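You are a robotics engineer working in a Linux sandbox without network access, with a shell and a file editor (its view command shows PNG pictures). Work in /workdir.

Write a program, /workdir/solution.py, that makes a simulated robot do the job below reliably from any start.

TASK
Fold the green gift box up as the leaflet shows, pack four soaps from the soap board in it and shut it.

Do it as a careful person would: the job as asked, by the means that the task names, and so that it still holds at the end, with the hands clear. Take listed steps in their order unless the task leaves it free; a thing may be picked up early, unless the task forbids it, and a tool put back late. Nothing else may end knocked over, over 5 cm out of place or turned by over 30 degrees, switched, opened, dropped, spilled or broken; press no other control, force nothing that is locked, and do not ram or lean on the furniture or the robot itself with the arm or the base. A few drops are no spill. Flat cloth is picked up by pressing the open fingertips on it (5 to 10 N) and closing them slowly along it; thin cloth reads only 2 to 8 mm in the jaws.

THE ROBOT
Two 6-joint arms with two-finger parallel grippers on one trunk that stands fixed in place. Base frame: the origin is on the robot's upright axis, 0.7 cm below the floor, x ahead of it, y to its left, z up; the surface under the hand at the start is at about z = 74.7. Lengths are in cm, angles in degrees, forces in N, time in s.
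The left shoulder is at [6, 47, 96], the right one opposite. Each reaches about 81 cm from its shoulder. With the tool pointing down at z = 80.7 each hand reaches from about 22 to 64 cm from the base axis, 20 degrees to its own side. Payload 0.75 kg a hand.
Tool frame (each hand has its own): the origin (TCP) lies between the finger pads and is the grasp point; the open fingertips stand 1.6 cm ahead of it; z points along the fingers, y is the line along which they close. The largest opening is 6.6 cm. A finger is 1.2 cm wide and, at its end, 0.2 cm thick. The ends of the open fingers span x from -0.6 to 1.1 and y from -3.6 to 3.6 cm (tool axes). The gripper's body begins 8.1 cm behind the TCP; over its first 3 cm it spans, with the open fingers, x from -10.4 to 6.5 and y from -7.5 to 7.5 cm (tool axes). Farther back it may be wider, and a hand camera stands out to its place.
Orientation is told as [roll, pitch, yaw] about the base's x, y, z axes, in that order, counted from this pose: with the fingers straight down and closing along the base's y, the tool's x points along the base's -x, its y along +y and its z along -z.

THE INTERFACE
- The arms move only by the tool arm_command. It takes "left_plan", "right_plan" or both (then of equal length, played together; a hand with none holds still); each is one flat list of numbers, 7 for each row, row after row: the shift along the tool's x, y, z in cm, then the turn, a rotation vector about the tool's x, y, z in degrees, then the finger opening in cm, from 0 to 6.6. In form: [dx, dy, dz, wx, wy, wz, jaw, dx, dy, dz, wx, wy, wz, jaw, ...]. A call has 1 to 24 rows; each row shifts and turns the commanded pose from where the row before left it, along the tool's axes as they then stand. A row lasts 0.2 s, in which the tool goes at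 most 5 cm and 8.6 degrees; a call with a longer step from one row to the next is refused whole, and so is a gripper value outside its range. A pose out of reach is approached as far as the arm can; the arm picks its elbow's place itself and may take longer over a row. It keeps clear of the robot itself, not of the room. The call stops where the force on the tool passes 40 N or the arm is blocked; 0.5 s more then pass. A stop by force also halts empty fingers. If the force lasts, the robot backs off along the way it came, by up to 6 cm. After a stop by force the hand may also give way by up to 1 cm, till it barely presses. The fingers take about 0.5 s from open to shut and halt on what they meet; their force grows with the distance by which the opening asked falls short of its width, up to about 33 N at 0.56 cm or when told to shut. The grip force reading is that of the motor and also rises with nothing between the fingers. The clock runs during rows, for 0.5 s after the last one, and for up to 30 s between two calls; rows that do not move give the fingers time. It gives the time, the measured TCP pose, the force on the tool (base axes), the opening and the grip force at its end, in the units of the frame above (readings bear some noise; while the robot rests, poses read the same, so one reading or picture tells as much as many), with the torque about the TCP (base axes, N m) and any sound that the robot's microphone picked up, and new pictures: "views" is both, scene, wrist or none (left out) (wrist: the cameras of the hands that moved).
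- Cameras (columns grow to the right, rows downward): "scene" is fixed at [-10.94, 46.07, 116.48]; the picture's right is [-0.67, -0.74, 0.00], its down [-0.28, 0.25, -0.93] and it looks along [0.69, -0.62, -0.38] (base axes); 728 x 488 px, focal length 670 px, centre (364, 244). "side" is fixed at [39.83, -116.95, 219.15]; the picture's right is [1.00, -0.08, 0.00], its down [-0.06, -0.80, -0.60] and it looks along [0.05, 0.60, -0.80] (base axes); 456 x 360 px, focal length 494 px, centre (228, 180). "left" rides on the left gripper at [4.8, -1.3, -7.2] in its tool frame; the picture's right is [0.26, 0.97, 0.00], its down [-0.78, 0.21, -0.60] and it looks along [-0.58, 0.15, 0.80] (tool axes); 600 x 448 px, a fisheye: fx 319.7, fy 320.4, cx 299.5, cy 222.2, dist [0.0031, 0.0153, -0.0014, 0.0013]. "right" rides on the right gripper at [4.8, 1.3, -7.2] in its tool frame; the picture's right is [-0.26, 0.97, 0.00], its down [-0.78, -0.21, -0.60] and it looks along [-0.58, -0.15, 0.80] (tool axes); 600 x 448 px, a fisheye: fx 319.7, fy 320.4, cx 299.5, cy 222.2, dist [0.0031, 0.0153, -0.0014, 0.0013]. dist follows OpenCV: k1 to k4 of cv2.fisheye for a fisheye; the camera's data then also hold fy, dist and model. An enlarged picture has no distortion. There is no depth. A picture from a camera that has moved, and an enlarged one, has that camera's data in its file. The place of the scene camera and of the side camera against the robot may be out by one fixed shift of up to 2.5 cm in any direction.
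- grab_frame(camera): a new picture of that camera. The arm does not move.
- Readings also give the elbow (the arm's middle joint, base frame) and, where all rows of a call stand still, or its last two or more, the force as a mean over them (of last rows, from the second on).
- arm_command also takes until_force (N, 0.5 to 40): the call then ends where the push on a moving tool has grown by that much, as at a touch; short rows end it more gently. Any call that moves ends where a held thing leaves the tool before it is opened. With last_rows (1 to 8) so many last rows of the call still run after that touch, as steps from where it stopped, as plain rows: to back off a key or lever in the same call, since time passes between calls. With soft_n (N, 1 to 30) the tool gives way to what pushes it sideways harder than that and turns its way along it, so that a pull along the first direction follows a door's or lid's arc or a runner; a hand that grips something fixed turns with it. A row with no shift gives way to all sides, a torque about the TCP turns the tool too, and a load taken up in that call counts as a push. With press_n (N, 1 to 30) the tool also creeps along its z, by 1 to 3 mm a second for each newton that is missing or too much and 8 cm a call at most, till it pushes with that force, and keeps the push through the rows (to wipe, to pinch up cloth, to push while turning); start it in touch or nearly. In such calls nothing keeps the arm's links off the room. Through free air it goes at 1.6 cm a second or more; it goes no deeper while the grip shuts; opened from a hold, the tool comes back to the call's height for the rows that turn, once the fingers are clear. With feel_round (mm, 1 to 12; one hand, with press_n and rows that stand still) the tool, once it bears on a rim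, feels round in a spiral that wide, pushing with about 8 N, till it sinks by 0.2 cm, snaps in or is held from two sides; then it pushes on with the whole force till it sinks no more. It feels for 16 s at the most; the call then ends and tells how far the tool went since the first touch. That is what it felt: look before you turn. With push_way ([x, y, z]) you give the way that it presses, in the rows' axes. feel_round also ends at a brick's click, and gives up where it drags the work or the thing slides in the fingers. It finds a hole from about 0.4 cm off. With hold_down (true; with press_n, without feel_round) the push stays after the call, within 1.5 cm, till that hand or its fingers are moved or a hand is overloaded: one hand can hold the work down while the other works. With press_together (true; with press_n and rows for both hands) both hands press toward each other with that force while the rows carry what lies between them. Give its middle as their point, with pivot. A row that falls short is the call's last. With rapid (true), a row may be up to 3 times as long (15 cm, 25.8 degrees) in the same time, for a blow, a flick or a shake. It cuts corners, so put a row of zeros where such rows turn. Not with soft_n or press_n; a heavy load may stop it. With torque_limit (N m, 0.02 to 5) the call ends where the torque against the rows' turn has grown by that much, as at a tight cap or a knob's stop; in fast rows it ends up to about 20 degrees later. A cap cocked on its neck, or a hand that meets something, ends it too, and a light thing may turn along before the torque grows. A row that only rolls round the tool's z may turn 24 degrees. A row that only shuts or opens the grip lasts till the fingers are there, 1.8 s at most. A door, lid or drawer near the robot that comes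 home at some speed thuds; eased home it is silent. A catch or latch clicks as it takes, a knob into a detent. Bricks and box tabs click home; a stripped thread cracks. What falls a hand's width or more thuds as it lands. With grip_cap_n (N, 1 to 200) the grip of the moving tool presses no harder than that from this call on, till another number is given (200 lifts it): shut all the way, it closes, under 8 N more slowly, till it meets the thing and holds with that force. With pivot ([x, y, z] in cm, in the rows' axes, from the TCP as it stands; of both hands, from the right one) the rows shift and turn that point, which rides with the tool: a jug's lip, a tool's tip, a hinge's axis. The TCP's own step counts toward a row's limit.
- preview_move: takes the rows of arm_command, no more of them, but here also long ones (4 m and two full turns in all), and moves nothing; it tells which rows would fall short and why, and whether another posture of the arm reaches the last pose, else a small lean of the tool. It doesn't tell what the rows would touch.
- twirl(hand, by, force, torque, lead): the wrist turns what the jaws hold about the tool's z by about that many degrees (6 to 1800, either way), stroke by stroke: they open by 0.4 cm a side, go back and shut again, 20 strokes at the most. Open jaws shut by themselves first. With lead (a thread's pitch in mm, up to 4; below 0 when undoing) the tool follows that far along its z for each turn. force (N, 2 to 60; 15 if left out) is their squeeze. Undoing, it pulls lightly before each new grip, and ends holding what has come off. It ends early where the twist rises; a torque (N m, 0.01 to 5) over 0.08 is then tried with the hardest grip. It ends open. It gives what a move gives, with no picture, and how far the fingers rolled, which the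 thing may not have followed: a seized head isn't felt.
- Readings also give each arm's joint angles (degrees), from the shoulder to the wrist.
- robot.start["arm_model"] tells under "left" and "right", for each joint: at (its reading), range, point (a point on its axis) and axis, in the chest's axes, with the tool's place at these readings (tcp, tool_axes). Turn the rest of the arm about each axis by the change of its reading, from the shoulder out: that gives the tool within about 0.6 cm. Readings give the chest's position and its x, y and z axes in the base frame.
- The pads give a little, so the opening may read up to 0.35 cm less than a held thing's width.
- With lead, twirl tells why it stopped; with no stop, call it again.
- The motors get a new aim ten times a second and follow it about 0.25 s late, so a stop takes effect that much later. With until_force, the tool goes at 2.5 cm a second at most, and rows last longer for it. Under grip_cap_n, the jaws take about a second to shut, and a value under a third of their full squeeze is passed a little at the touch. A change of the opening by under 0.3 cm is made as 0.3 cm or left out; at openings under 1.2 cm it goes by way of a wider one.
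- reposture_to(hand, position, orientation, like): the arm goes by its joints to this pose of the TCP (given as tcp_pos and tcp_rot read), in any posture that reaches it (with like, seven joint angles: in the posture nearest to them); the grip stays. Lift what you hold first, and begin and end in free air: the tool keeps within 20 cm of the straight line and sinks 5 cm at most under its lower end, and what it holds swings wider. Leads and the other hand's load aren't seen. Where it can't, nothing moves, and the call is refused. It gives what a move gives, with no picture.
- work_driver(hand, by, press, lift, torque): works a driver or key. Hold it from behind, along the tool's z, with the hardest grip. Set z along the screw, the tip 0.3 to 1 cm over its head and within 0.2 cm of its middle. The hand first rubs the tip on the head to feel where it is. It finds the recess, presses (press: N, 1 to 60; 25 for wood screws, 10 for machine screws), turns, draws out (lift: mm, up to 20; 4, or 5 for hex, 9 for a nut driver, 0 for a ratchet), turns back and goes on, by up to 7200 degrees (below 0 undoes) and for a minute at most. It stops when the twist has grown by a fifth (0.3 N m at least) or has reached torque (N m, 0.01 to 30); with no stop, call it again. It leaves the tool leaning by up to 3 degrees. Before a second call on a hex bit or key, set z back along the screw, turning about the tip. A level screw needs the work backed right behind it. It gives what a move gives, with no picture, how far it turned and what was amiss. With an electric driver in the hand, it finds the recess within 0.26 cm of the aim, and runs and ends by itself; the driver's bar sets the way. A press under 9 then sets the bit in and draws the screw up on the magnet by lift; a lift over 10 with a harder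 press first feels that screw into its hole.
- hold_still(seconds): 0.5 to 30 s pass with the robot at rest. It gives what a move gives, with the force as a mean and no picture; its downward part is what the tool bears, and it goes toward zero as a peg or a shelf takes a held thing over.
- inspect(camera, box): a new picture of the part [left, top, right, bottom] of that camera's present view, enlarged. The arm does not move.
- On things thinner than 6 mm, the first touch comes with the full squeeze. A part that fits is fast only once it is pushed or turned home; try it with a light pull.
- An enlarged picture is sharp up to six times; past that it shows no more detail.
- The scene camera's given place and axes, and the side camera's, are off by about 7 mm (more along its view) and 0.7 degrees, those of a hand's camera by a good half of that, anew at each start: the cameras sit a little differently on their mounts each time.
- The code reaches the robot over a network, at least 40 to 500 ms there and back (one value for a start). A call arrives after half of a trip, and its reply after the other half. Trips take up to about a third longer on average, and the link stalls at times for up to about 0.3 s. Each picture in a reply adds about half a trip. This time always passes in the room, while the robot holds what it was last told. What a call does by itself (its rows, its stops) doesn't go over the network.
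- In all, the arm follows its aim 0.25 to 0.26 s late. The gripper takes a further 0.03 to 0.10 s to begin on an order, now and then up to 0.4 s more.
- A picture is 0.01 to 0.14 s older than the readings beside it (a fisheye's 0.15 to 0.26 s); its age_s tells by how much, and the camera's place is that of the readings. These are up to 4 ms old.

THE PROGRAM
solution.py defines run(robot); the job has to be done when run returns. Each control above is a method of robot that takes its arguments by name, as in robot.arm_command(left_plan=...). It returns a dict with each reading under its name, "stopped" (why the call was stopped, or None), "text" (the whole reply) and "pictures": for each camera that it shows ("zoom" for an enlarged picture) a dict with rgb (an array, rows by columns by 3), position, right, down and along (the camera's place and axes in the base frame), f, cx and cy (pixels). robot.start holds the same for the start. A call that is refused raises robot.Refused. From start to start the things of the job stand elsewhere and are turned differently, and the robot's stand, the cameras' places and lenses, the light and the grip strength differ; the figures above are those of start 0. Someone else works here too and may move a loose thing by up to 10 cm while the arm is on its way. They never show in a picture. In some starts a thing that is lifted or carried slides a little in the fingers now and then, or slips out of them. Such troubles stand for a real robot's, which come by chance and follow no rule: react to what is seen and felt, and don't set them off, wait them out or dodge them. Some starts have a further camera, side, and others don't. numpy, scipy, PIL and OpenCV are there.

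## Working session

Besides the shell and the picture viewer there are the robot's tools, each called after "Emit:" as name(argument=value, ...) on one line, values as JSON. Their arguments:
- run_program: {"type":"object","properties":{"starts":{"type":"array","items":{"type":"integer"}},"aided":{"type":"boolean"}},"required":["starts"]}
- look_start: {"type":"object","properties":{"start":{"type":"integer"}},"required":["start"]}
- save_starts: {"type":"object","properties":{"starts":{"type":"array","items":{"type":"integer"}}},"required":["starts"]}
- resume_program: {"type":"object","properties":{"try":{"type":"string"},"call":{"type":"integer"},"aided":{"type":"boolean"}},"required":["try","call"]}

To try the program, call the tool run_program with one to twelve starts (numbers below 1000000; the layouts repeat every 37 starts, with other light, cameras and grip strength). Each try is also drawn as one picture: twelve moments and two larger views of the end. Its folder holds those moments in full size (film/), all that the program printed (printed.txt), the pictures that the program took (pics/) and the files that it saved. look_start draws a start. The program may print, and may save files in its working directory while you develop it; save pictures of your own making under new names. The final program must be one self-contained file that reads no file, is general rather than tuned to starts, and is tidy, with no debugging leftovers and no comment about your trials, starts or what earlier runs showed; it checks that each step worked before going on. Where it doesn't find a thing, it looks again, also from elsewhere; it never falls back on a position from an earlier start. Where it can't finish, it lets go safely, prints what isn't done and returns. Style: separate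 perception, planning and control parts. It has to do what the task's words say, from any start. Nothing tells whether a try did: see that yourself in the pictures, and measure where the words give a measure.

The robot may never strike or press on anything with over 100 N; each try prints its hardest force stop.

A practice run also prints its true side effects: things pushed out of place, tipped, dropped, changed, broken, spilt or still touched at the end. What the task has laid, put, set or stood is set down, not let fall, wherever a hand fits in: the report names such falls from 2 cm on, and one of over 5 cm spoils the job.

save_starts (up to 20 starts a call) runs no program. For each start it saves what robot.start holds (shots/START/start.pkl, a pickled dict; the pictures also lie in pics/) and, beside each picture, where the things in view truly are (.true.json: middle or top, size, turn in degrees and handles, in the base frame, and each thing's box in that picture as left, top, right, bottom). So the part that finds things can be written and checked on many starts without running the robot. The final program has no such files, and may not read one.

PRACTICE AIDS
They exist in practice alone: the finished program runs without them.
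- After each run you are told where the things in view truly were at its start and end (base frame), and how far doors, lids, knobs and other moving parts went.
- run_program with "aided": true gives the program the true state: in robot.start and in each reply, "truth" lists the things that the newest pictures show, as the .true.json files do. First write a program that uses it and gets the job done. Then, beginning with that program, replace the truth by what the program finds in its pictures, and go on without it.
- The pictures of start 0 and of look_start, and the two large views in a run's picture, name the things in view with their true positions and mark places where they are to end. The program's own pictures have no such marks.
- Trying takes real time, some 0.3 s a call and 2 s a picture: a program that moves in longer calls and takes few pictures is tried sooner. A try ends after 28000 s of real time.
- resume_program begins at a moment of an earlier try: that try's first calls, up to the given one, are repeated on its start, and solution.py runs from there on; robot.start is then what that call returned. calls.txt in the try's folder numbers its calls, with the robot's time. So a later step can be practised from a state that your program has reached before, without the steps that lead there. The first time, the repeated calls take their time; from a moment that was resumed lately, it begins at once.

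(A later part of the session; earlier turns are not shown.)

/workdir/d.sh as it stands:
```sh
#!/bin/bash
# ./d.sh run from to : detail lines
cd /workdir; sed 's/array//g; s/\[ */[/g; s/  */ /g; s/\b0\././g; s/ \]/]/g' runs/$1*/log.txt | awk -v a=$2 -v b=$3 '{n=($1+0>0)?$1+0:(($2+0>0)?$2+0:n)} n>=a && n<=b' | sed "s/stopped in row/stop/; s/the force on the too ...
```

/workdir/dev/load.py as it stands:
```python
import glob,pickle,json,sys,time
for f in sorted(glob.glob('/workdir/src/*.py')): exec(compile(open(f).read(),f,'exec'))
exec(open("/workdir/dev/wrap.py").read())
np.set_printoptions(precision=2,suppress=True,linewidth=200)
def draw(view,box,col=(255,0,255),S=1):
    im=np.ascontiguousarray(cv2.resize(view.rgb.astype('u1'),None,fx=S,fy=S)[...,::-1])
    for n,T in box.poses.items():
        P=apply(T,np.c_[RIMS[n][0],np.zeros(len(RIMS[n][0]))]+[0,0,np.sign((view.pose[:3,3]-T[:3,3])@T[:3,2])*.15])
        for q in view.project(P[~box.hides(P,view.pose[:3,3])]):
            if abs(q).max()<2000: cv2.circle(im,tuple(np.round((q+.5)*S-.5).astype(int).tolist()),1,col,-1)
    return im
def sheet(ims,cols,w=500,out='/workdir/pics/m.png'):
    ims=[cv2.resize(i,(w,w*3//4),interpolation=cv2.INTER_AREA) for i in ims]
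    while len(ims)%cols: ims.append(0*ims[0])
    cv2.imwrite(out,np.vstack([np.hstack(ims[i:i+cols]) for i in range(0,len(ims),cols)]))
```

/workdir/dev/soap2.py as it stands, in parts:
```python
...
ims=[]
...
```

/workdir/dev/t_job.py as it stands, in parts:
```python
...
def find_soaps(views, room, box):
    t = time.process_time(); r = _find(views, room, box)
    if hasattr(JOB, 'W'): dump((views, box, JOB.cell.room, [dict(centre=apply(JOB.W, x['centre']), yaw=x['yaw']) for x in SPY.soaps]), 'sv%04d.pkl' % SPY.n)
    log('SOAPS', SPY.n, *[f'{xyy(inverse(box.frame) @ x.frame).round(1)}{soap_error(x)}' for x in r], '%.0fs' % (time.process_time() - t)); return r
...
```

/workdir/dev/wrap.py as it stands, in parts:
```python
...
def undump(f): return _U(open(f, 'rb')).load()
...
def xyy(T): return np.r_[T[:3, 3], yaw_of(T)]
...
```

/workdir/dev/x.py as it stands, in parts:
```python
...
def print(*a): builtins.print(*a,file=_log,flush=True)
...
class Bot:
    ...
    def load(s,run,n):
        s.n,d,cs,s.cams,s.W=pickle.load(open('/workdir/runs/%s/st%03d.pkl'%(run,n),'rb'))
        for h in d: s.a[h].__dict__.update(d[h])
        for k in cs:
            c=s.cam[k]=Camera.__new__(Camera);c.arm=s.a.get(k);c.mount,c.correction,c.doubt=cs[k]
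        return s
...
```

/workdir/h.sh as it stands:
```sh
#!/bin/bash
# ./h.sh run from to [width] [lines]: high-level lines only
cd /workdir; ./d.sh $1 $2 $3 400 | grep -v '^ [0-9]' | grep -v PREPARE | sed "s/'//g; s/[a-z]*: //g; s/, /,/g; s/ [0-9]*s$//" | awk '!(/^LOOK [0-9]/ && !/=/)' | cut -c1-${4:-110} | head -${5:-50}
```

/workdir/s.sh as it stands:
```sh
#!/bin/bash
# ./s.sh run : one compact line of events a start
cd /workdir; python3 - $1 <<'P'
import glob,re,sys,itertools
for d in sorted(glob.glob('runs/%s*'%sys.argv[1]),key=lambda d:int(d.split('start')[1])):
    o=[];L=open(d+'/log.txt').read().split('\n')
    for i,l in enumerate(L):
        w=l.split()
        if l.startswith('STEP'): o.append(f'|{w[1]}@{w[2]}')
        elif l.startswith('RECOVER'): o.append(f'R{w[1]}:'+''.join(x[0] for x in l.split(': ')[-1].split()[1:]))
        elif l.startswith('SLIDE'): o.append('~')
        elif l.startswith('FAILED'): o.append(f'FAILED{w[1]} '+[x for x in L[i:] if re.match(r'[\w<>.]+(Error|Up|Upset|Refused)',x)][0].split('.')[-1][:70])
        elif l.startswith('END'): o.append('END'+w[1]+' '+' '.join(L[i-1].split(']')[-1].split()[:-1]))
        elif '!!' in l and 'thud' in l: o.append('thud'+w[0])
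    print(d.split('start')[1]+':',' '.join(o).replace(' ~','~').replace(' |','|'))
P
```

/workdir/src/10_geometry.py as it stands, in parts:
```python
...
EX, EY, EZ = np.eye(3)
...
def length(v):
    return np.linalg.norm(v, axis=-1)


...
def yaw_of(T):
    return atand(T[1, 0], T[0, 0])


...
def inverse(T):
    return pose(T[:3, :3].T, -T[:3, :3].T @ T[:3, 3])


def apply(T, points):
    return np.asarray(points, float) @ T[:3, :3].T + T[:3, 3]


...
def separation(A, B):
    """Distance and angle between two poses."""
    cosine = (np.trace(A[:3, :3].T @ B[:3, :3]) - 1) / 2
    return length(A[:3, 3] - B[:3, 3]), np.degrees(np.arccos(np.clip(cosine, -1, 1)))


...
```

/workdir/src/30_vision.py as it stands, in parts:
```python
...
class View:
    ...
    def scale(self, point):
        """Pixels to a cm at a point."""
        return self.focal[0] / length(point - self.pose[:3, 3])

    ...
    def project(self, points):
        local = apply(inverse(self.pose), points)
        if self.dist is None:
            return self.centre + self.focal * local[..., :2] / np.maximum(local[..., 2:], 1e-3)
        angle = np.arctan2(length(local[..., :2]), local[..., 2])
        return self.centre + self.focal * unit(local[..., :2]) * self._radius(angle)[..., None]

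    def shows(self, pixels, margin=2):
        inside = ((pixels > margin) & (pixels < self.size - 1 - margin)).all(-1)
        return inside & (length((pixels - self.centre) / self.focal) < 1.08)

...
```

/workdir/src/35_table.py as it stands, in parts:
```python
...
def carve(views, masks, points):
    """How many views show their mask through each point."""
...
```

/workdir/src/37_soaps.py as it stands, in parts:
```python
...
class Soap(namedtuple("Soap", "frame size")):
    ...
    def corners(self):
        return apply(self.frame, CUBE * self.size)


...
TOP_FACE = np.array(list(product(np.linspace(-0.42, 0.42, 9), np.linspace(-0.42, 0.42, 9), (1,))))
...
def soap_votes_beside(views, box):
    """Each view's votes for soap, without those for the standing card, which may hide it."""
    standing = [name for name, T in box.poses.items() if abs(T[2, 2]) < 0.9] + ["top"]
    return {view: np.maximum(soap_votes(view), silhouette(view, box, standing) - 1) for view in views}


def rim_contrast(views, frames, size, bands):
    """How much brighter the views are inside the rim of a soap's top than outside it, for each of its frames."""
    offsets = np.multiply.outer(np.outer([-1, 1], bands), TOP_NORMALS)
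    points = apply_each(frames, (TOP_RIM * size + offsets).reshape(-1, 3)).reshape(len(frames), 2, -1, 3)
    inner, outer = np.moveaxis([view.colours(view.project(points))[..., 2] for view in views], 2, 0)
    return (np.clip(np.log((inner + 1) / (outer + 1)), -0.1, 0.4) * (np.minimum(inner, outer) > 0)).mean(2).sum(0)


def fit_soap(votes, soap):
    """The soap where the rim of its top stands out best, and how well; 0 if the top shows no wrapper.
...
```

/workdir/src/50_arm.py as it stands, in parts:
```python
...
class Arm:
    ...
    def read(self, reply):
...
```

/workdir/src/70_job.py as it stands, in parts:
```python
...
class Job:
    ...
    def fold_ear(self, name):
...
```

```bash
cd /workdir; ./s.sh 076; ./f.sh 076; ./d.sh 076 493 560 135 | grep -v PREP | head -64
```

```text
5: |8@468~ R533:aws END649 
5  | | | STOPr | |
 @593 u+ s84,86 e86,83 l7:78/10/58 l6:90/12/123 l7:90/13/124 r-5:90/13/125 | r-2:90/12/126 r4:90/12/127 l-4:90/9/127 | r18:90/51/122t2 l22:90/53/121 l24:90/54/121 r17:90/58/122t2 r19:90/60/120t2 r14:90/61/118 r12:90/63/116 r9:89/70/102 l28:89/72/100 r6:90/70/110 r6:90/73/107 r10:90/76/104 clickclick r7:90/82/97 l-4:90/83/96
 493 l at [-4.8 17.1 9.3] e [.2 .1 .] F [-3 11 0] gap .0 /.0 17.1 
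LOOK 496 [37.7 -21.3 9.9] [.1 . .2] 0s
 497 l at [-5. 17.1 1.6] e [-. .1 -.2] F [0 1 3] gap .0 /.0 17.7 
 498 l at [-5. 17.2 .2] e [. .2 -.1] F [0 -2 11] gap .0 /.0 16.9 in=5 to=-4 fr=-2
BEGIN 498 right swing_ear {'name': ('ear', 1, 1), 'flip': -1, 'lean': 0}
 499 r at [7.1 8.4 11.4] e [.1 .1 -.1] F [-9 -6 0] gap 4.0 /4.0 .0 B=[38.2 -21.1 10.2]
LOOK 502 [37.8 -21.3 9.8] [.1 -. .1] 0s
 503 r at [6.8 8.3 3.4] e [. -. -.1] F [3 2 2] gap 4.0 /4.0 .0 
 504 r at [6.5 8.4 3.2] e [-.2 . -.3] F [-5 -4 2] gap .21 /.0 17.4 e++=82 B=[38. -21.3 9.2] tilt=1
 505 r at [7.8 5.3 3.1] e [-.3 .5 .1] F [-10 -2 1] gap .38 /.0 16.7 s+=79 fr=2 e++=145 ba=-2 B=[37.9 -21.3 9.1] tilt=3
 507 r at [6.2 7.7 3.1] e [-.3 -. -.2] F [-9 -5 2] gap .23 /.0 15.6 s+=84 in=6 fr=-2 e++=92 ba=0 B=[37.9 -21.3 9.] tilt=0
 508 r at [6.4 7.9 3.3] e [-.1 .1 -.] F [-9 -5 1] gap 2.52 /2.5 .0 e++=86
 509 r at [6.7 7.7 10.8] e [-.1 -. -.6] F [-1 -1 -4] gap 2.52 /2.5 .1 
 510 l at [-5.5 19.5 10.4] e [. -.1 -.5] F [3 -9 -3] gap .0 /.0 17.0 in=13 to=-1 fr=-1 B=[37.8 -21.1 9.]
LOOK 514 [37.3 -21.3 8.8] [.1 -. .2] e++=86(86) 2s
SLIDE [37.3 -21.3 73.4 8.8] [38.8 -17.3 73.4 8.8]
BEGIN 514 right drag_wall {'name': ('side', 1), 'along': 0, 'flip': 1, 'lean': 0}
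 515 l at [2.8 67.7 31.4] e [-.1 . .5] F [6 -2 3] gap 6.6 /6.6 .2 
 516 r at [11. -. 11.2] e [. -. -.] F [-12 -4 0] gap 3.92 /4.0 .0 
LOOK 519 [37.3 -21.3 8.8] [.1 -. .2] 0s
 520 r at [10.1 -.1 3.3] e [.1 -.1 .] F [3 0 2] gap 3.92 /4.0 .0 
 521 r at [10. -. 3.1] e [-. -. -.2] F [3 1 1] gap .23 /.0 15.1 B=[37.9 -21.1 9.]
 522 r at [12.1 3.6 3.2] e [-. -.1 -.1] F [-12 -5 0] gap .23 /.0 14.1 fr=0 B=[39.4 -17.2 9.1]
 523 r at [10. -.1 3.2] e [. -.1 -.1] F [-11 -6 2] gap 4.02 /4.0 .0 
 524 r at [10.7 -.1 10.6] e [-.1 -. -.6] F [-2 -1 -4] gap 4.02 /4.0 .1 
LOOK 527 [38.9 -17.3 8.7] [.1 . .1] 0s
BEGIN 527 right pin {'point': (4, -4, 0), 'force': 22, 'lean': 5, 'heading': -100, 'spin': 90}
 528 r at [4. -4.1 9.1] e [. -.1 -.2] F [10 4 -2] gap .0 /.0 16.0 
LOOK 531 [38.9 -17.3 8.6] [.1 . .] 0s
 532 r at [4.2 -4.1 1.9] e [.2 -.1 .1] F [1 0 3] gap .0 /.0 16.2 
533 !! ['stop 2 (right hand):  at 40 N 
 533 r at [3.8 -4.2 .2] e [. . .] F [2 0 5] gap .0 /.0 .1 fr=1
RECOVER 533 <run_path>.Upset: the arm was stopped
 534 r at [3.7 -4.2 .5] e [-.1 -. -.4] F [7 3 -5] gap 1.51 /1.5 .1 e+-=86 B=[39.4 -17.5 8.9]
 535 r at [3.6 -5. 9.4] e [-.1 -.2 -.4] F [0 0 -5] gap 1.51 /1.5 .1 
 536 r at [-13.4 -27. 31.3] e [-.1 -. .4] F [7 0 3] gap 6.57 /6.6 .1 B=[39.4 -17.5 9.]
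 537 l at [10.6 12.1 20.8] e [-.2 . -1.] F [-7 9 0] gap 6.6 /6.6 .1 B=[39.4 -17.5 8.9]
 539 l at [-2.6 19.7 13.6] e [. -.1 -.1] F [3 -10 -1] gap 6.6 /6.6 .0 
 540 l at [-7.7 22.7 19.6] e [-.1 -.1 .2] F [0 -6 -2] gap 6.6 /6.6 .1 
 542 l at [13.2 21.4 18.6] e [-.1 -. .2] F [-8 8 -2] gap 6.6 /6.6 .0 
 544 l at [9.1 55.2 30.6] e [. .1 .3] F [7 -3 2] gap 6.6 /6.6 .0 B=[39.4 -17.5 9.]
 545 l at [.2 64.1 31.3] e [-.2 .2 .4] F [7 0 2] gap 6.6 /6.6 .1 
 546 r at [-9.2 -10.8 22.5] e [-.2 -. .] F [0 1 4] gap 6.57 /6.6 .0 B=[39.4 -17.5 8.9]
 547 r at [-14.9 2.8 19.4] e [-.2 -.2 -.1] F [1 1 4] gap 6.57 /6.6 .0 
 549 r at [-12.7 -4.1 14.3] e [-.1 .1 .1] F [-6 -4 0] gap 6.57 /6.6 .0 
 550 r at [-4. -4.3 17.5] e [-. .1 .] F [-7 -2 0] gap 6.57 /6.6 .1 
 551 r at [3.6 -8.2 22.] e [-.2 .1 -.1] F [-6 -1 0] gap 6.57 /6.6 .1 
 553 r at [-16.7 20.8 19.4] e [-.1 .1 -.2] F [-5 -8 -1] gap 6.57 /6.6 .0 
 555 r at [-13.4 -26.9 31.3] e [-.1 .1 .3] F [6 0 4] gap 6.57 /6.6 .0 B=[39.4 -17.5 9.]
LOOK 557 [38.8 -17.7 8.5] [. -. .] fr=-0(1) to=-0(-1) in=14(13) 13s
BEGIN 557 right lift {'name': 'inner', 'top': 72, 'flip': 1, 'lean': -12, 'along': 0}
 558 r at [-. 17.3 8.] e [-. .1 -.1] F [-5 -7 2] gap 6.57 /6.6 .0 B=[39.4 -17.5 8.9]
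```

```bash
cd /workdir && cat > dev/tq1.py <<'E'
import pickle,glob,sys,numpy as np
np.set_printoptions(precision=2,suppress=True,linewidth=200)
for f in sorted(glob.glob('runs/%s*/tq.pkl'%sys.argv[1])):
  D=pickle.load(open(f,'rb'))
  for h in ('left','right'):
    d=[x for x in D if x[0]==h]
    e=np.array([x[1]-x[2] for x in d]);t=np.array([np.degrees(x[4]@x[3][:3])/100+x[5]@x[3][3:] for x in d]);w=np.array([(np.degrees(x[6][:3]@x[3][:3])+x[6][3:]@x[3][3:])/100 for x in d])
    de,dt=np.diff(e,axis=0),np.diff(t,axis=0);K=[];R=[]
    for j in range(6):
        ok=np.abs(de[:,j])<8
        for _ in range(4):
            k=(de[ok,j]@dt[ok,j])/(de[ok,j]@de[ok,j]);r=dt[:,j]-k*de[:,j];ok=np.abs(r)<3*np.median(np.abs(r))*1.5
        K+=[k];R+=[r[ok].std()/dt[ok,j].std()]
    free=~w.any(1)
    print(f[5:-7],h[0],len(d),'K',np.array(K),'res',np.array(R),'fric',np.percentile(np.abs(t[free]),70,axis=0))
E
python3 dev/tq1.py 076; ./d.sh 076 593 649 135 | grep -v PREP | grep -v 'BEGIN' | tail -42
```

```text
076_start5 l 31 K [ 1.17 -2.11 -3.6  -0.22 -1.43 -0.05] res [0.96 0.59 0.45 0.95 0.96 0.92] fric [0.55 1.06 2.28 0.14 1.91 0.03]
076_start5 r 73 K [-1.76 -1.02 -4.65 -0.9   1.07 -0.21] res [0.73 0.83 0.61 0.48 0.96 0.37] fric [0.44 1.66 2.62 0.2  1.78 0.04]
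 593 r at [3.7 -4.2 .2] e [-.3 -.2 -.1] F [4 4 24] gap .0 /.0 25.7 
 594 l at [10.9 37.1 19.2] e [-.1 . .1] F [-5 5 0] gap 2.42 /2.4 .0 B=[39. -18.1 8.2]
 595 l at [6.4 21.1 8.1] e [-.1 -. .1] F [-5 7 3] gap .07 /.0 .0 
LOOK 598 [38.4 -18.2 8.] [. . .3] 0s
 599 l at [6.5 20.1 1.] e [-. . -.] F [-4 5 3] gap .07 /.0 .0 B=[39. -18. 8.2]
 600 l at [6.3 7. 7.] e [-.2 -.4 .7] F [-5 12 7] gap 4.62 /4.6 1.0 s-=85 in=58 to=10 fr=78 e-+=88 e++=88 B=[39.3 -18.6 6.]
 600 r at [3.8 -4.7 .2] e [-.2 -.7 -.] F [4 -9 18] gap .0 /.0 25.9 
LOOK 604 [38.8 -18.7 5.7] [.1 .1 .2] fr=78(78) 1s
 605 l at [5.9 7.2 1.8] e [-.6 .5 -1.2] F [2 -2 6] gap 5.12 /5.0 1.8 s+=85 in=123 to=12 fr=90 e-+=90 e++=90 B=[39.3 -18.5 6.]
 606 l at [5.9 7.2 1.7] e [-.6 .4 -1.1] F [4 -6 7] gap 4.89 /4.9 2.8 in=124 to=13
 607 r at [3.8 -4.3 11.] e [.1 -.1 -.2] F [-1 -1 -5] gap .0 /.0 25.9 in=125 B=[39.3 -18.5 5.8]
 608 r at [-6.5 7.3 11.8] e [. -. .1] F [4 7 -2] gap 5.25 /5.3 .1 s-=86 s+=86 in=126 to=12
LOOK 611 [38.9 -18.7 5.5] [.1 . .2] 0s
 612 r at [-6.5 7.6 6.4] e [-. .2 .2] F [1 2 4] gap 5.25 /5.3 .1 
 613 r at [-6.9 6.5 3.2] e [-.4 -.4 -.6] F [0 2 4] gap 3.66 /3.6 .1 in=127
 614 l at [6.3 10.6 9.] e [-.1 .2 -1.2] F [8 -10 -4] gap 5.44 /5.6 .0 to=9 B=[39.3 -18.5 5.9]
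 615 l at [5.9 9.6 11.2] e [-.1 .2 -1.2] F [8 -9 -4] gap .26 /.2 .0 
 616 l at [5.9 9.6 11.2] e [-.1 .2 -1.3] F [4 -5 -3] gap .0 /.0 26.1 
LOOK 619 [38.8 -18.7 5.6] [.1 -. .1] 0s
 620 l at [5.9 6.5 7.3] e [-.1 .1 -.1] F [-7 9 3] gap .0 /.0 25.5 
 621 l at [5.8 6.6 5.8] e [-.1 .2 -.1] F [1 -2 20] gap .0 /.0 25.8 ba=-1 B=[39.3 -18.5 6.1]
 622 r at [-6.6 7.8 2.] e [-.2 -.1 .7] F [-3 -5 18] gap 1.26 /1.1 11.6 s-=87 s+=88 in=122 to=51 ba=-2 B=[39.3 -18.4 6.3] tilt=2
 622 l at [5.8 6.3 5.5] e [-.2 .6 -.4] F [-5 5 19] gap .0 /.0 25.6 
 623 l at [5.8 6.3 5.5] e [-.2 .6 -.4] F [-2 1 22] gap .0 /.0 24.8 s-=88 in=121 to=53 tilt=1
 624 l at [5.8 6.3 5.5] e [-.2 .6 -.4] F [4 -6 24] gap .0 /.0 25.4 to=54 B=[39.3 -18.3 6.3]
 625 r at [-6.6 8. 1.9] e [-.2 .1 .6] F [-3 -4 17] gap .82 /.0 32.9 in=122 to=58 tilt=2
 627 r at [-6.6 8.1 1.9] e [-.2 .2 .6] F [-2 -2 19] gap .85 /.0 15.0 in=120 to=60 B=[39.2 -18.3 6.]
 629 r at [-6.6 8.1 1.9] e [-.1 .2 .6] F [-1 0 14] gap .89 /.0 7.4 in=118 to=61 B=[39.2 -18.3 6.1] tilt=1
 631 r at [-6.6 8.1 1.9] e [-.2 .2 .5] F [-2 -2 12] gap .94 /.0 4.7 in=116 to=63 ba=-1 B=[39.2 -18.2 6.]
 633 r at [-6.5 7.8 1.6] e [-. -. .3] F [1 0 9] gap 1.54 /1.5 2.7 in=102 to=70 fr=89 ba=0 B=[39.1 -18.2 6.1] tilt=0
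 634 l at [5.7 6.3 5.3] e [-.3 .5 -.6] F [11 -15 28] gap .0 /.0 25.0 in=100 to=72 B=[39.1 -18.2 6.3]
 635 r at [-6.5 8.1 1.6] e [-. .2 .3] F [4 1 6] gap .82 /.0 31.3 in=110 to=70 fr=90 ba=-1 B=[39.1 -18.2 6.5]
 637 r at [-6.5 8.1 1.6] e [-.1 .2 .3] F [1 2 7] gap .85 /.0 14.2 ba=0 B=[39.1 -18.2 6.3]
 639 r at [-6.6 8.1 1.6] e [-.1 .2 .3] F [2 4 6] gap .89 /.0 7.7 in=107 to=73 B=[39. -18.2 6.6]
 641 r at [-6.6 8.1 1.6] e [-.1 .2 .3] F [2 4 10] gap .92 /.0 4.3 s+=89 in=104 to=76
643 !! ['heard: click, click']
 643 r at [-6.5 7.9 1.5] e [. . .2] F [1 1 7] gap 1.53 /1.5 .5 s-=89 in=97 to=82 B=[39. -18.2 6.8]
 644 l at [6. 11.1 11.5] e [. . -.9] F [7 -9 -4] gap .0 /.0 25.4 in=96 to=83 B=[39.1 -18.1 7.1]
 645 r at [-6.5 8. 10.3] e [-. .1 -.] F [2 1 -5] gap 5.04 /5.0 .0 B=[38.9 -18.6 7.4]
LOOK 649 [38.4 -18.8 7.1] [.1 -. .1] 1s
END 649 real 429
```

```bash
cd /workdir && python3 - <<'E'
import sys;sys.path.insert(0,'dev');from ed import sub
sub('45','-EZ * min(10, (angle - 60) / 3)','-EZ * min(7, (angle - 60) / 3)','(60, 70, 80, 90, 100, 110, 116, 116)','(60, 70, 80, 90, 100, 112, 112)')
sub('60','''            count = int(max(max(np.divide(separation(a.pose, b.pose), [step, 8])) for a, b in zip(last, ways))) + 1
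''','''            changes = [(*separation(a.pose, b.pose), length(a.wrench[:3] - b.wrench[:3])) for a, b in zip(last, ways)]
            count = int(np.divide(changes, [step, 8, 5]).max()) + 1
''')
sub('70','def fold_ear(self, name):','def fold_ear(self, name, wanted=81):','name, 81, 70,','name, wanted, 70,','self.fold_ear(("ear", s, 1))','self.fold_ear(("ear", s, 1), 74)','way, 5 * cell','way, 6 * cell')
E
for s in 5 0 1; do ./h.sh 075_start$s $((s==0?834:909)) 1600 170 200 | grep -E 'SOAP|CARRY|RECOV|SLIDE' | head -$((s==5?16:8)); echo; done; ./d.sh 075_start5 955 975 150
```

```text
SOAPS 953 [4.3 15. -.2 96.][. .1 -.8] [11.5 17.2 .6 102.][-.2 .1 -.] [19.1 17.6 .6 94.8][-.2 . -.] [26.6 19.7 .6 100.][-.1 -. -.]
CARRY 953 left [35. 10. 73. 115.] [26. 8. 73. 120.] {-1,-24}
SOAP 955 left [-.1 .2 . 2.4] [-.1 -.1 -.8]
SOAP 968 left [.1 .1 . .] [-.1 -.1 -.]
CARRY 968 right [26. 8. 73. 120.] [41. -7. 74. 19.] {-1,-24}
SOAP 971 right [-.1 -. . .] [-.1 -.2 -.]
RECOVER 975 <run_path>.Uthe soap is not held as it should be
SOAPS 1041 [11.7 17.1 .6 101.3][-. -. -.] [19.3 17.8 .6 94.7][-.1 .1 -.] [26.7 19.9 .6 99.9][. .2 -.] [-4.3 22.7 -.2 101.5][-.1 -.2 -.]
CARRY 1041 left [41. 15. 74. 120.] [52. . 73. 90.] {-1,48}
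SOAP 1044 left [. . . 1.2] [-. -. -.]
SOAP 1057 left [.3 .2 . -.] [-.1 .3 -.]
CARRY 1057 right [52. . 73. 90.] [41. -7. 74. 19.] {1,-48}
SOAP 1060 right [-.4 . . -1.2] [-.1 -.2 -.]
RECOVER 1064 <run_path>.Uthe soap is not held as it should be
SOAPS 1128 [18.3 -.9 -.2 64.5][-. -. -.] [22.3 16.6 .6 90.5][-.2 . -.] [29.9 18.1 .6 94.5][-.1 .2 -.] [-.6 23.9 -.2 96.1][-.2 -.1 -.]
CARRY 1128 right [52. -. 73. 89.] [40. -8. 74. 24.] {1,-48}

SOAPS 878 [-3.6 16.7 .6 120.4][. -. .] [2.5 21.4 .6 124.6][.1 . .] [9.3 24.8 .6 120.4][. . .] [15.4 29.4 .6 127.6][.3 -. .]
CARRY 878 left [34. 9. 76. 133.] [24. 16. 75. 120.] {-1,-24}
SOAP 880 left [. -.1 . -1.2] [.1 .1 .]
SOAP 893 left [-.1 .1 . 1.2] [.1 .1 .]
CARRY 893 right [24. 16. 75. 121.] [46. -9. 75. 13.] {-1,-36}
SOAP 897 right [-.2 .1 . -.6] [.1 -.1 .]
SOAP 912 right [-.3 -.2 . -.] [-.1 -. .]
CARRY 912 left [39. 15. 76. 137.] [24. 16. 75. 120.] {-1,-24}

SOAPS 972 [-9. 17.4 .6 120.4][-.1 .1 -.] [-3.2 22.3 .6 123.4][-.1 .2 -.] [3.8 25.7 .6 120.4][. .1 -.] [9.9 30.5 .6 124.4][.2 .2 -.] [28.6 47.7 .6 126.4][21.2 14.4 1.2]
SOAPS 1014 [-9.1 17.4 .6 120.3][-.2 .1 -.] [-3.1 22.3 .6 123.3][-. .2 -.] [3.8 25.8 .6 119.1][-. .3 -.] [9.9 30.6 .6 123.3][.1 .3 -.] [28.6 47.6 .6 127.5][21.2 14.4 1.2]
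SOAPS 1056 [-9. 17.5 .6 119.1][-.1 .1 -.] [-3. 22.2 .6 123.3][-.1 .1 -.] [3.9 25.8 .6 119.1][. .3 -.] [10. 30.6 .6 123.1][.2 .2 -.] [29.3 48.3 .6 155.1][21.8 15.1 1.2]
SOAPS 1097 [3.9 25.6 .6 117.9][-.1 .1 -.] [-8.9 17.5 .6 118.9][-.1 .1 -.] [-2.9 22.2 .6 123.1][-.1 .1 -.] [10. 30.6 .6 123.1][.1 .3 -.] [29. 48.1 .6 153.1][21.4 15. 1.2]
SOAPS 1139 [-9.1 17.5 .6 119.4][-.1 .2 -.] [-3.2 22.1 .6 123.6][-.1 .1 -.] [3.7 25.7 .6 120.6][-. .2 -.] [9.8 30.5 .6 124.6][.2 .2 -.]
SOAPS 1180 [3.8 25.8 .6 118.7][-. .3 -.] [-9. 17.4 .6 120.3][-.2 .1 -.] [-3. 22.2 .6 124.5][-.1 .1 -.] [10. 30.6 .6 125.7][.1 .3 -.] [28.9 48. .6 154.1][21.4 14.8 1.2]
SOAPS 1220 [3.7 25.6 .6 118.8][-. .2 -.] [-9.1 17.3 .6 120.4][-.1 .1 -.] [-3.2 22.1 .6 122.2][-.1 .1 -.] [9.9 30.4 .6 124.6][.2 .2 -.] [28.6 48. .6 159.4][21.3 14.8 1.2]
SOAPS 1262 [3.8 25.7 .6 120.5][.1 .2 -.] [-9.1 17.5 .6 121.5][-.1 .2 -.] [-3.1 22.1 .6 123.3][-.1 .1 -.] [9.8 30.6 .6 123.3][.1 .3 -.]

SOAP 955 left [-.1 .2 . 2.4] [-.1 -.1 -.8]
 956 l at [4.1 14.8 3.1] e [-.1 -.1 -.1] F [1 -3 2] gap 6.0 /6.0 .0 
 957 l at [4. 15. .9] e [-.1 .1 .2] F [-4 10 10] gap 5.98 /6.0 .0 
 958 l at [4.1 14.8 .9] e [-.1 -. .2] F [-2 3 8] gap 4.35 /.0 9.3 
 959 l at [4. 15.1 7.4] e [-.1 .2 -.8] F [-1 0 -5] gap 4.35 /.0 9.6 
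 960 l at [-5.1 15.9 7.6] e [-.1 .2 -.6] F [2 -12 -3] gap 4.35 /.0 10.3 
LOOK 963 [35.8 -5.3 19.3] [-.2 -.1 .5] 0s
 964 l at [-4.9 16.1 7.7] e [-. .3 -.5] F [2 -11 -2] gap 4.35 /.0 9.9 
 965 l at [-4.9 15.8 .8] e [-. . .1] F [-1 5 3] gap 4.35 /.0 9.9 
 966 l at [-4.9 15.8 .7] e [-. . .1] F [-2 10 2] gap 5.25 /5.2 .1 
 967 l at [-5. 16. 7.8] e [-.1 .2 -.4] F [0 1 -4] gap 5.25 /5.2 .0 
SOAP 968 left [.1 .1 . .] [-.1 -.1 -.]
CARRY 968 right [26. 8. 73. 120.] [41. -7. 74. 19.] {'flip': -1, 'lean': -24}
 969 l at [11.3 50.5 31.5] e [.1 .1 .5] F [6 -2 3] gap 6.45 /6.6 .1 B=[36.5 -5. 19.3]
 970 r at [-5.1 15.8 7.8] e [-.1 -.1 -.4] F [-8 -8 2] gap 6.0 /6.0 .2 B=[36.5 -5. 19.2]
SOAP 971 right [-.1 -. . .] [-.1 -.2 -.]
 972 r at [-5.1 15.6 2.8] e [-.1 -.1 -.4] F [2 0 3] gap 6.0 /6.0 .0 
 973 r at [-5.3 15.6 .3] e [-.3 -.2 -.4] F [-7 -6 4] gap 6.0 /6.0 .0 
 974 r at [-5.1 15.8 .3] e [-.1 . -.4] F [-3 -3 3] gap .04 /.0 .1 
 975 r at [-5.3 15.6 7.2] e [-.3 -.2 -.9] F [-1 -1 -4] gap .04 /.0 .0 
RECOVER 975 <run_path>.Upset: the soap is not held as it should be
```

```bash
cd /workdir && ./d.sh 075_start5 1061 1066 150; ./d.sh 075_start5 1198 1206 150; ./h.sh 075_start5 1128 1600 130 200 | grep -E 'CARRY|RECOV|SLIDE'; cat dev/plan1.py
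```

```text
 1061 r at [16.9 -.3 3.3] e [.2 -.1 -.1] F [1 1 2] gap 5.96 /6.0 .0 
 1062 r at [17.9 -.4 3.4] e [1.2 -.2 2.4] F [-6 -6 18] gap 5.92 /6.0 .2 B=[36.6 -5. 19.] tilt=9
 1063 r at [17.7 . 2.4] e [1. .2 1.5] F [6 1 9] gap .0 /.0 .0 s+=89 ba=34 li=-2 B=[35.4 -6.5 24.6] tilt=0
 1064 r at [16.5 -.4 7.1] e [-.2 -.2 -1.3] F [12 3 -5] gap .0 /.0 .0 
RECOVER 1064 <run_path>.Upset: the soap is not held as it should be
 1065 r at [16.2 -.6 6.7] e [-.3 -.2 -.9] F [5 2 -3] gap 1.5 /1.5 .2 
 1066 r at [14.6 -5.3 13.3] e [-.1 -.1 -1.] F [12 2 -4] gap 1.5 /1.5 .1 
 1198 l at [31.5 17.6 3.5] e [-.1 -. -.3] F [0 0 2] gap 6.15 /6.0 .1 
 1199 l at [31.5 17.5 1.2] e [-.1 -.1 -.2] F [1 -1 3] gap 6.15 /6.0 .0 
 1200 l at [31.5 17.6 .9] e [-.2 -. -.4] F [-1 0 5] gap 4.35 /.0 10.0 
1201 !! ['stop 5 (left hand): the held thing left the tool
 1201 l at [31.4 17.7 8.1] e [. . .] F [0 0 0] gap 2.59 /.0 .0 
 1202 l at [31.6 17.8 8.2] e [-. .2 -.7] F [3 -5 -3] gap .0 /.0 5.2 
 1203 l at [31.8 17.3 2.7] e [.1 -.3 1.3] F [-2 3 11] gap .0 /.0 4.5 
 1204 l at [32. 17.3 2.7] e [.3 -.3 1.3] F [-1 2 10] gap .78 /.9 .0 
 1205 l at [31.6 17.6 8.8] e [-. . -.1] F [0 0 -5] gap .79 /.9 .0 
RECOVER 1205 <run_path>.Upset: the soap is not held as it should be
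 1206 l at [20. 50.3 31.5] e [-.1 .3 .5] F [4 -2 3] gap 6.57 /6.6 .1 B=[34.6 -7.3 27.2]
CARRY 1128 right [52. -. 73. 89.] [40. -8. 74. 24.] {1,-48}
CARRY 1144 right [24. 15. 73. 121.] [32. -12. 74. 24.] {1,-36}
CARRY 1161 left [48. 18. 74. 115.] [28. 6. 73. -60.] {1,12}
CARRY 1178 right [28. 6. 73. -61.] [37. -3. 74. -156.] {-1,12}
CARRY 1194 left [55. 22. 74. 119.] [28. 6. 73. -60.] {1,12}
RECOVER 1205 <run_path>.Uthe soap is not held as it should be
CARRY 1271 left [54. 22. 74. 122.] [28. 6. 73. -60.] {1,12}
CARRY 1288 right [28. 6. 73. -61.] [32. -12. 74. 27.] {1,12}
CARRY 1345 right [34. -11. 74. 23.] [39. -9. 74. 27.] {1,0}
CARRY 1360 right [33. -11. 74. 32.] [32. -12. 74. 27.] {1,0}
RECOVER 1362 <run_path>.Ua soap has been moved
CARRY 1426 right [33. -11. 74. 26.] [32. -12. 74. 27.] {1,0}
exec(open('/workdir/dev/load.py').read())
def stages():
    for s in (1,-1):
        for a in (17,37,82): yield f'side{s}>{a}',lambda b:bend_plans(b,('side',s),172),{('side',s):a}
    for t in (1,-1):
        for s in (1,-1): yield f'ear{s},{t}',lambda b:ear_plans(b,('ear',s,t)),{('ear',s,t):86}
    for a in (17,32): yield 'inner',lambda b:bend_plans(b,'inner',72),{'inner':a}
    yield 'front',front_plans,LOCKED
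    for a in (17,37,60): yield f'flap>{a}',lambda b:bend_plans(b,'flap',114),{'flap':a}
    for s in (1,-1):
        for a in (18,39,88,95): yield f'wing{s}>{a}',lambda b:bend_plans(b,('wing',s),176),{('wing',s):a}
    yield 'raise',raise_plans,{'back':14}
    yield 'back',back_plans,{'back':45,'lid':2}
    if 'lid_plans' in globals():
        yield 'slots',packing_plans,{}
        yield 'lid',lid_plans,{}
def sim(c):
    P=c.planner;b=c.box;print(' start',xyy(b.frame)[[0,1,3]].round())
    for name,plans,after in stages():
        t0=time.time();pl=plans(b);o=[]
        for attempt in range(7):
            v,m=P.choose(pl,b.frame)
            if v>1-attempt/7: break
            best,path=P.station(pl,b)
            if best<v+.3 or len(path)<2: o.append('best%.1f'%best);break
            mv,fr=P.leg(b,path,drag_plans(b))
            if not mv: o.append(f'NOLEG{xyy(path[-1]).round()}');break
            b=b.placed(fr[-1]);o.append('+'.join(x.hand[0]+x.stroke.__name__[-3:] for x in mv)+str(xyy(b.frame)[[0,1,3]].round().astype(int)))
        if o or v<1 or '-v' in sys.argv: print('  ',name,'%.1f'%v,*o,'%.0fs'%(time.time()-t0),*([(x.hand[0],[y for k,y in x.choice.items() if k not in('states','name','top','force')]) for x in m] if '-v' in sys.argv else []),flush=True)
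        if name=='slots':
            S=sort_soaps(find_soaps(c.views,c.room,c.box),b)[1];t0=time.time()
            for k,(s,sl) in enumerate(zip(S,SLOTS)): print('    soap',xyy(s.frame).round(),*[(x.hand[0],xyy(x.place)[[0,1,3]].round().astype(int).tolist(),x.choice['lean']) for x in P.carries(s,sl,b,S[k+1:],[x.frame for x in S[:k]])],'%.0fs'%(time.time()-t0))
        b=b.folded(after)
if __name__=='__main__':
    for n in sys.argv[1:]:
        if n[0]!='-': c,F,truth=undump(sorted(glob.glob(f'runs/*_start{n}/cell.pkl'))[-1]);print(n,end='');c.chart(c.views);sim(c)
```

```bash
cd /workdir && ./h.sh 075_start5 1140 1430 200 200 | grep -E 'SOAPS|SOAP 11[4-9]'; ls runs/075_start5/sv*; cat dev/soap1.py; timeout 300 python3 dev/soap1.py runs/075_start5/sv1271.pkl runs/075_start5/sv1345.pkl runs/075_start1/sv0972.pkl; cat runs/075_start5/printed.txt | tail -3; ls runs/075_start5 | grep -v pkl
```

```text
SOAP 1144 right [.5 .3 . -1.2] [.3 .1 -.]
SOAP 1147 right [-.8 .4 . -6.6] [-.1 -1. -.]
SOAP 1161 right [7.2 . . -.] [-.7 -.4 -.]
SOAP 1164 left [-. -.1 . 1.2] [-.1 . -.]
SOAP 1178 left [-.1 -.1 . -.6] [-.2 . -.]
SOAP 1181 right [.2 -.2 . .6] [-.3 -.2 -.]
SOAP 1194 right [. . . .] [.1 -.2 -.]
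SOAP 1197 left [. . . 3.] [-.1 .2 -.]
SOAPS 1271 [4.6 2.3 .1 -3.][-.1 -.1 -.] [31.4 17.2 .6 95.][-. .1 -.] [4.1 -3.5 .1 1.][-.2 -.2 -.] [4.1 -3.4 .1 2.][-.2 -.1 -.]
SOAPS 1345 [4.6 2.4 .1 -3.][-. -.2 -.] [-2.4 -2.7 .1 5.4][.3 -.3 -.] [-1.7 -2.7 .1 -3.6][.9 -. -.]
SOAPS 1426 [4.6 2.4 .1 -2.9][-. -.1 -.] [4. -3.5 .1 -1.7][-.4 -.4 -.] [-2.3 -2.9 .1 -1.1][.4 . -.]
runs/075_start5/sv0953.pkl
runs/075_start5/sv1041.pkl
runs/075_start5/sv1128.pkl
runs/075_start5/sv1271.pkl
runs/075_start5/sv1345.pkl
runs/075_start5/sv1426.pkl
runs/075_start5/sv1484.pkl
runs/075_start5/sv1525.pkl
runs/075_start5/sv1567.pkl
exec(open('/workdir/dev/load.py').read())
for f in sys.argv[1:]:
    vs,box,room,S=undump(f)
    t0=time.time();r=find_soaps(vs,room,box);o=[]
    for s in r:
        t=min(S,key=lambda t:length(t['centre']-s.frame[:3,3]));e=s.frame[:3,3]+EZ-t['centre']
        o.append(f"{(e*10).round().astype(int)}{(yaw_of(s.frame)-t['yaw']+90)%180-90:.0f}"+('' if s.size[2]==2 else ' h%.0f'%s.size[2]))
    print(f.replace('runs/','').replace('start','').replace('old/sv','')[:-4],len(r),'/',len(S),*o,'%.1fs'%(time.time()-t0))
075_5/sv1271 5 / 4 [-1 -1 -1]0 [-1 -1 -3]-0 [ 1  0 -1]-0 [-2 -1 -1]0 [138  98  -9]82 5.1s
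075_5/sv1345 4 / 4 [ 0 -1 -3]-0 [ 1  0 -3]-1 [ 0 -2 -4]1 [328 313   3]-1 h4 4.9s
075_1/sv0972 4 / 4 [-1  1  1]-1 [-1  1  1]-0 [-1  1  0]-1 [0 1 1]-0 5.2s
calls.txt
film
film.png
log.txt
pics
printed.txt
solution.py
```

```bash
cd /workdir && cat dev/soap2.py; cat > dev/soap7.py <<'E'
exec(open('/workdir/dev/load.py').read())
# crops of each found soap in its best views
vs,box,room,S=undump(sys.argv[1]);r=find_soaps(vs,room,box);ims=[];votes=soap_votes_beside(vs,box)
print('true',*[np.r_[apply(inverse(box.frame),t['centre']),t['yaw']-yaw_of(box.frame)].round(1) for t in S])
for s in r:
    print(xyy(inverse(box.frame)@s.frame).round(1),s.size,'%.2f'%fit_soap(votes,s)[1])
    c=apply(s.frame,EZ);V=sorted([v for v in vs if v.shows(v.project(c),20)],key=lambda v:-v.scale(c))
    for v in (V*2)[:2]:
        im=np.ascontiguousarray(v.rgb.astype('u1')[...,::-1]);q=v.project(s.corners())[[1,3,7,5]].round().astype(np.int32);cv2.polylines(im,[q],True,(255,0,0),1)
        p=v.project(c);w=v.scale(c)*20;ims.append(cv2.getRectSubPix(im,(int(w),int(w*.75)),tuple(p.astype(float))))
sheet(ims[::2]+ims[1::2],len(r),240)
E
python3 dev/soap7.py runs/075_start5/sv1271.pkl; cp pics/m.png pics/a.png; python3 dev/soap7.py runs/075_start5/sv1345.pkl; python3 -c "
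import cv2,numpy as np
a,b=cv2.imread('pics/a.png'),cv2.imread('pics/m.png');b=np.pad(b,((0,0),(0,a.shape[1]-b.shape[1]),(0,0)));cv2.imwrite('pics/m.png',np.vstack([a,b]))"
```

```text
exec(open('/workdir/dev/load.py').read())
run=glob.glob('runs/%s*'%sys.argv[1])[0]
ims=[]
for a in sys.argv[2:]:
    n,*sel=a.split(':')
    V,box,r,truth=undump(run+'/soaps%04d.pkl'%int(n))
    print(n,len(V))
    for i,v in enumerate(V):
        if sel and str(i) not in sel[0].split(','): continue
        im=np.ascontiguousarray(v.rgb.astype('u1')[...,::-1])
        vote=soap_votes_beside([v],box)[v]
        for s in r:
            p=v.project(s.corners())
            if v.shows(p).any(): cv2.polylines(im,[cv2.convexHull(np.round(p).astype(np.int32))],True,(0,255,255),1)
        ims.append(im)
        if sel or len(V)==1: ims.append(np.repeat(((vote+1)*127).astype('u1')[...,None],3,2))
sheet(ims,4 if len(ims)>6 else 2,380 if len(ims)>6 else 600)
true [-2.8 -2.8  1.2  0. ] [ 4.3 -3.4  1.2  2. ] [   4.7    2.4    1.2 -182. ] [31.5 17.1  1.7 94. ]
[ 4.6  2.3  0.  -1.5] [6.8 4.4 2. ] 4.31
[-2.9 -2.8 -0.1 -0.4] [6.8 4.4 2. ] 4.07
[ 4.4 -3.5  0.   1.8] [6.8 4.4 2. ] 4.38
[31.2 17.1  0.6 94.3] [6.8 4.4 2. ] 2.31
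[48.2 19.5 -0.2 -3.7] [6.8 4.4 2. ] 0.70
true [-2.5 -2.2  1.2 -1. ] [ 4.4 -3.2  1.2  2. ] [   4.7    2.6    1.2 -182. ] [-4.1 -3.2  3.2  2. ]
[ 4.7  2.5 -0.1 -2.5] [6.8 4.4 2. ] 4.37
[ 4.5 -3.3 -0.1  0.8] [6.8 4.4 2. ] 4.22
[-4.2 -3.4  1.8  3. ] [6.8 4.4 2. ] 3.58
[48.1 15.6  0.5 -2.7] [6.8 2.  4.4] 0.90
```

View /workdir/pics/m.png

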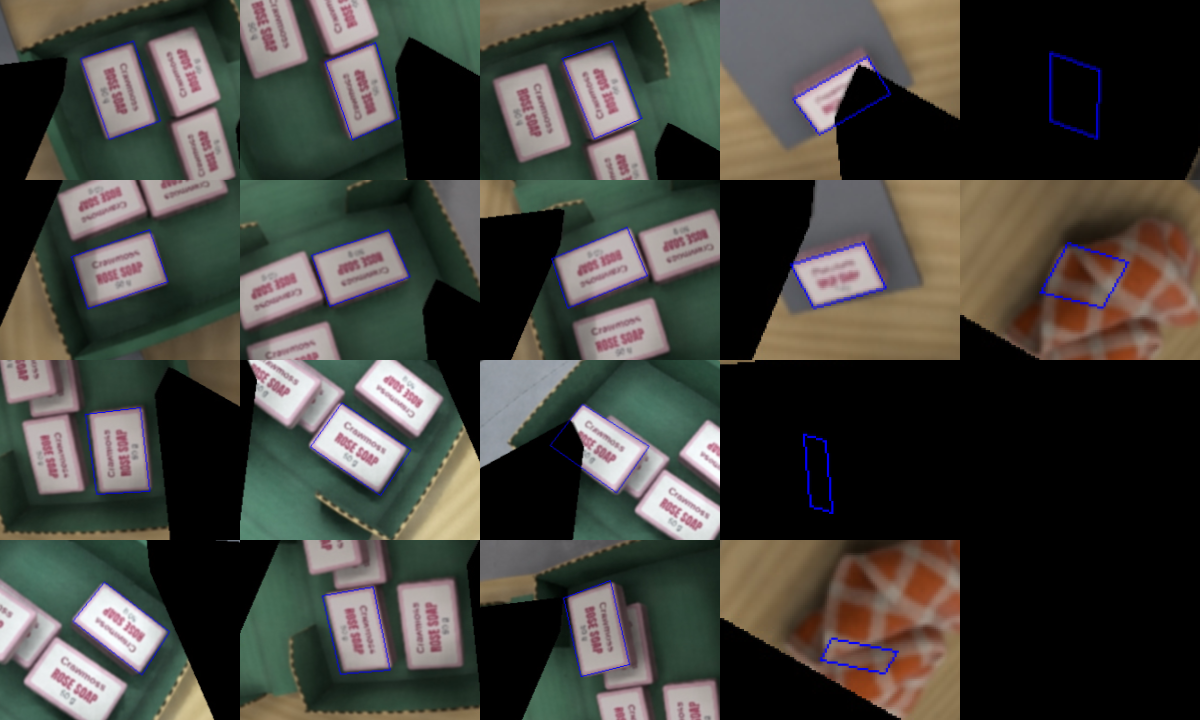

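```bash
cd /workdir && cat > dev/soap8.py <<'E'
exec(open('/workdir/dev/load.py').read())
R=[]
for f in sys.argv[1:]:
    vs,box,room,S=undump(f);votes=soap_votes_beside(vs,box)
    for s in find_soaps(vs,room,box):
        e=min(length(t['centre']-s.frame[:3,3]) for t in S) if S else 99
        top=apply(s.frame,TOP_FACE*s.size);w,o=(carve(vs,[votes[v]==k for v in vs],top).mean() for k in (1,-1))
        c=rim_contrast(vs,s.frame[None],s.size,np.linspace(.1,.47,3))[0]
        R.append((e<3,w,o/(w+o),c/(w+o)))
        if e>3: print('far',f[-22:-4],len(S),np.round(R[-1][1:],2))
R=np.array(R);T=R[R[:,0]>0][:,1:];print(len(T),'min',T.min(0),'max',T.max(0),'other',np.sort(T[:,1])[-6:],'contrast',np.sort(T[:,2])[:6])
E
(timeout 560 python3 dev/soap8.py old/sv*.pkl runs/075_start[07]/sv*.pkl > /tmp/a & timeout 560 python3 dev/soap8.py runs/075_start[145]/sv*.pkl >/tmp/b; wait); cat /tmp/a /tmp/b
```

```text
far old/sv063_start25 4 [3.81 0.08 0.18]
far old/sv064_start33 4 [2.51 0.37 0.13]
117 min [4.32 0.   0.14] max [12.75  0.12  0.39] other [0.07 0.07 0.08 0.08 0.1  0.12] contrast [0.14 0.22 0.23 0.23 0.23 0.31]
far /075_start1/sv1014 4 [4.86 0.09 0.15]
far /075_start1/sv1056 4 [4.74 0.15 0.14]
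far /075_start1/sv1097 4 [5.68 0.05 0.14]
far /075_start1/sv1180 4 [4.37 0.13 0.15]
far /075_start1/sv1220 4 [4.72 0.21 0.13]
far /075_start1/sv1262 4 [3.91 0.22 0.13]
far /075_start1/sv1302 4 [5.72 0.05 0.15]
far /075_start5/sv1271 4 [3.   0.26 0.17]
far /075_start5/sv1345 4 [5.26 0.12 0.15]
far /075_start5/sv1567 4 [3.05 0.24 0.18]
75 min [4.46 0.   0.29] max [11.78  0.02  0.4 ] other [0.01 0.01 0.02 0.02 0.02 0.02] contrast [0.29 0.3  0.3  0.3  0.3  0.31]
```

```bash
cd /workdir && sed -i 's/if e>3: print/if e>3 or R[-1][3]<.25: print/; s/len(S),np.round/round(e,1),xyy(s.frame).round(),np.round/' dev/soap8.py; timeout 560 python3 dev/soap8.py old/sv*.pkl
```

```text
far old/sv063_start25 31.7 [73. -2. 74. 53.] [3.81 0.08 0.18]
far old/sv064_start33 31.2 [ 77.  37.  72. 145.] [2.51 0.37 0.13]
72 min [4.32 0.   0.31] max [11.81  0.1   0.39] other [0.07 0.07 0.07 0.08 0.08 0.1 ] contrast [0.31 0.32 0.32 0.33 0.33 0.33]
```

```bash
cd /workdir && timeout 560 python3 dev/soap8.py runs/075_start[07]/sv*.pkl
```

```text
far /075_start0/sv1223 1.0 [ 37. -11.  75.  12.] [11.19  0.07  0.22]
far /075_start0/sv1358 1.0 [ 37. -11.  75.  11.] [11.14  0.04  0.23]
far /075_start0/sv1428 1.1 [ 37. -11.  75.  13.] [11.8   0.03  0.23]
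far /075_start0/sv1498 1.0 [ 37. -11.  75.  13.] [11.44  0.05  0.23]
far /075_start7/sv0876 1.2 [59. 13. 74. 44.] [6.73 0.12 0.14]
45 min [6.73 0.   0.14] max [12.75  0.12  0.39] other [0.04 0.04 0.04 0.05 0.07 0.12] contrast [0.14 0.22 0.23 0.23 0.23 0.32]
```

```bash
cd /workdir && python3 dev/soap7.py runs/075_start7/sv0876.pkl
```

```text
true [21.8 17.4  1.7 97.3] [-0.9 14.8  1.7 93.3] [14.2 15.9  1.7 92.3] [ 6.6 16.1  1.7 96.3]
[-0.9 14.8  0.6 93.3] [6.8 4.4 2. ] 4.21
[14.2 15.9  0.6 92.1] [6.8 4.4 2. ] 3.38
[ 6.6 16.2  0.6 95.5] [6.8 4.4 2. ] 3.58
[22.1 17.4  0.6 46.9] [6.8 4.4 2. ] 1.93
```

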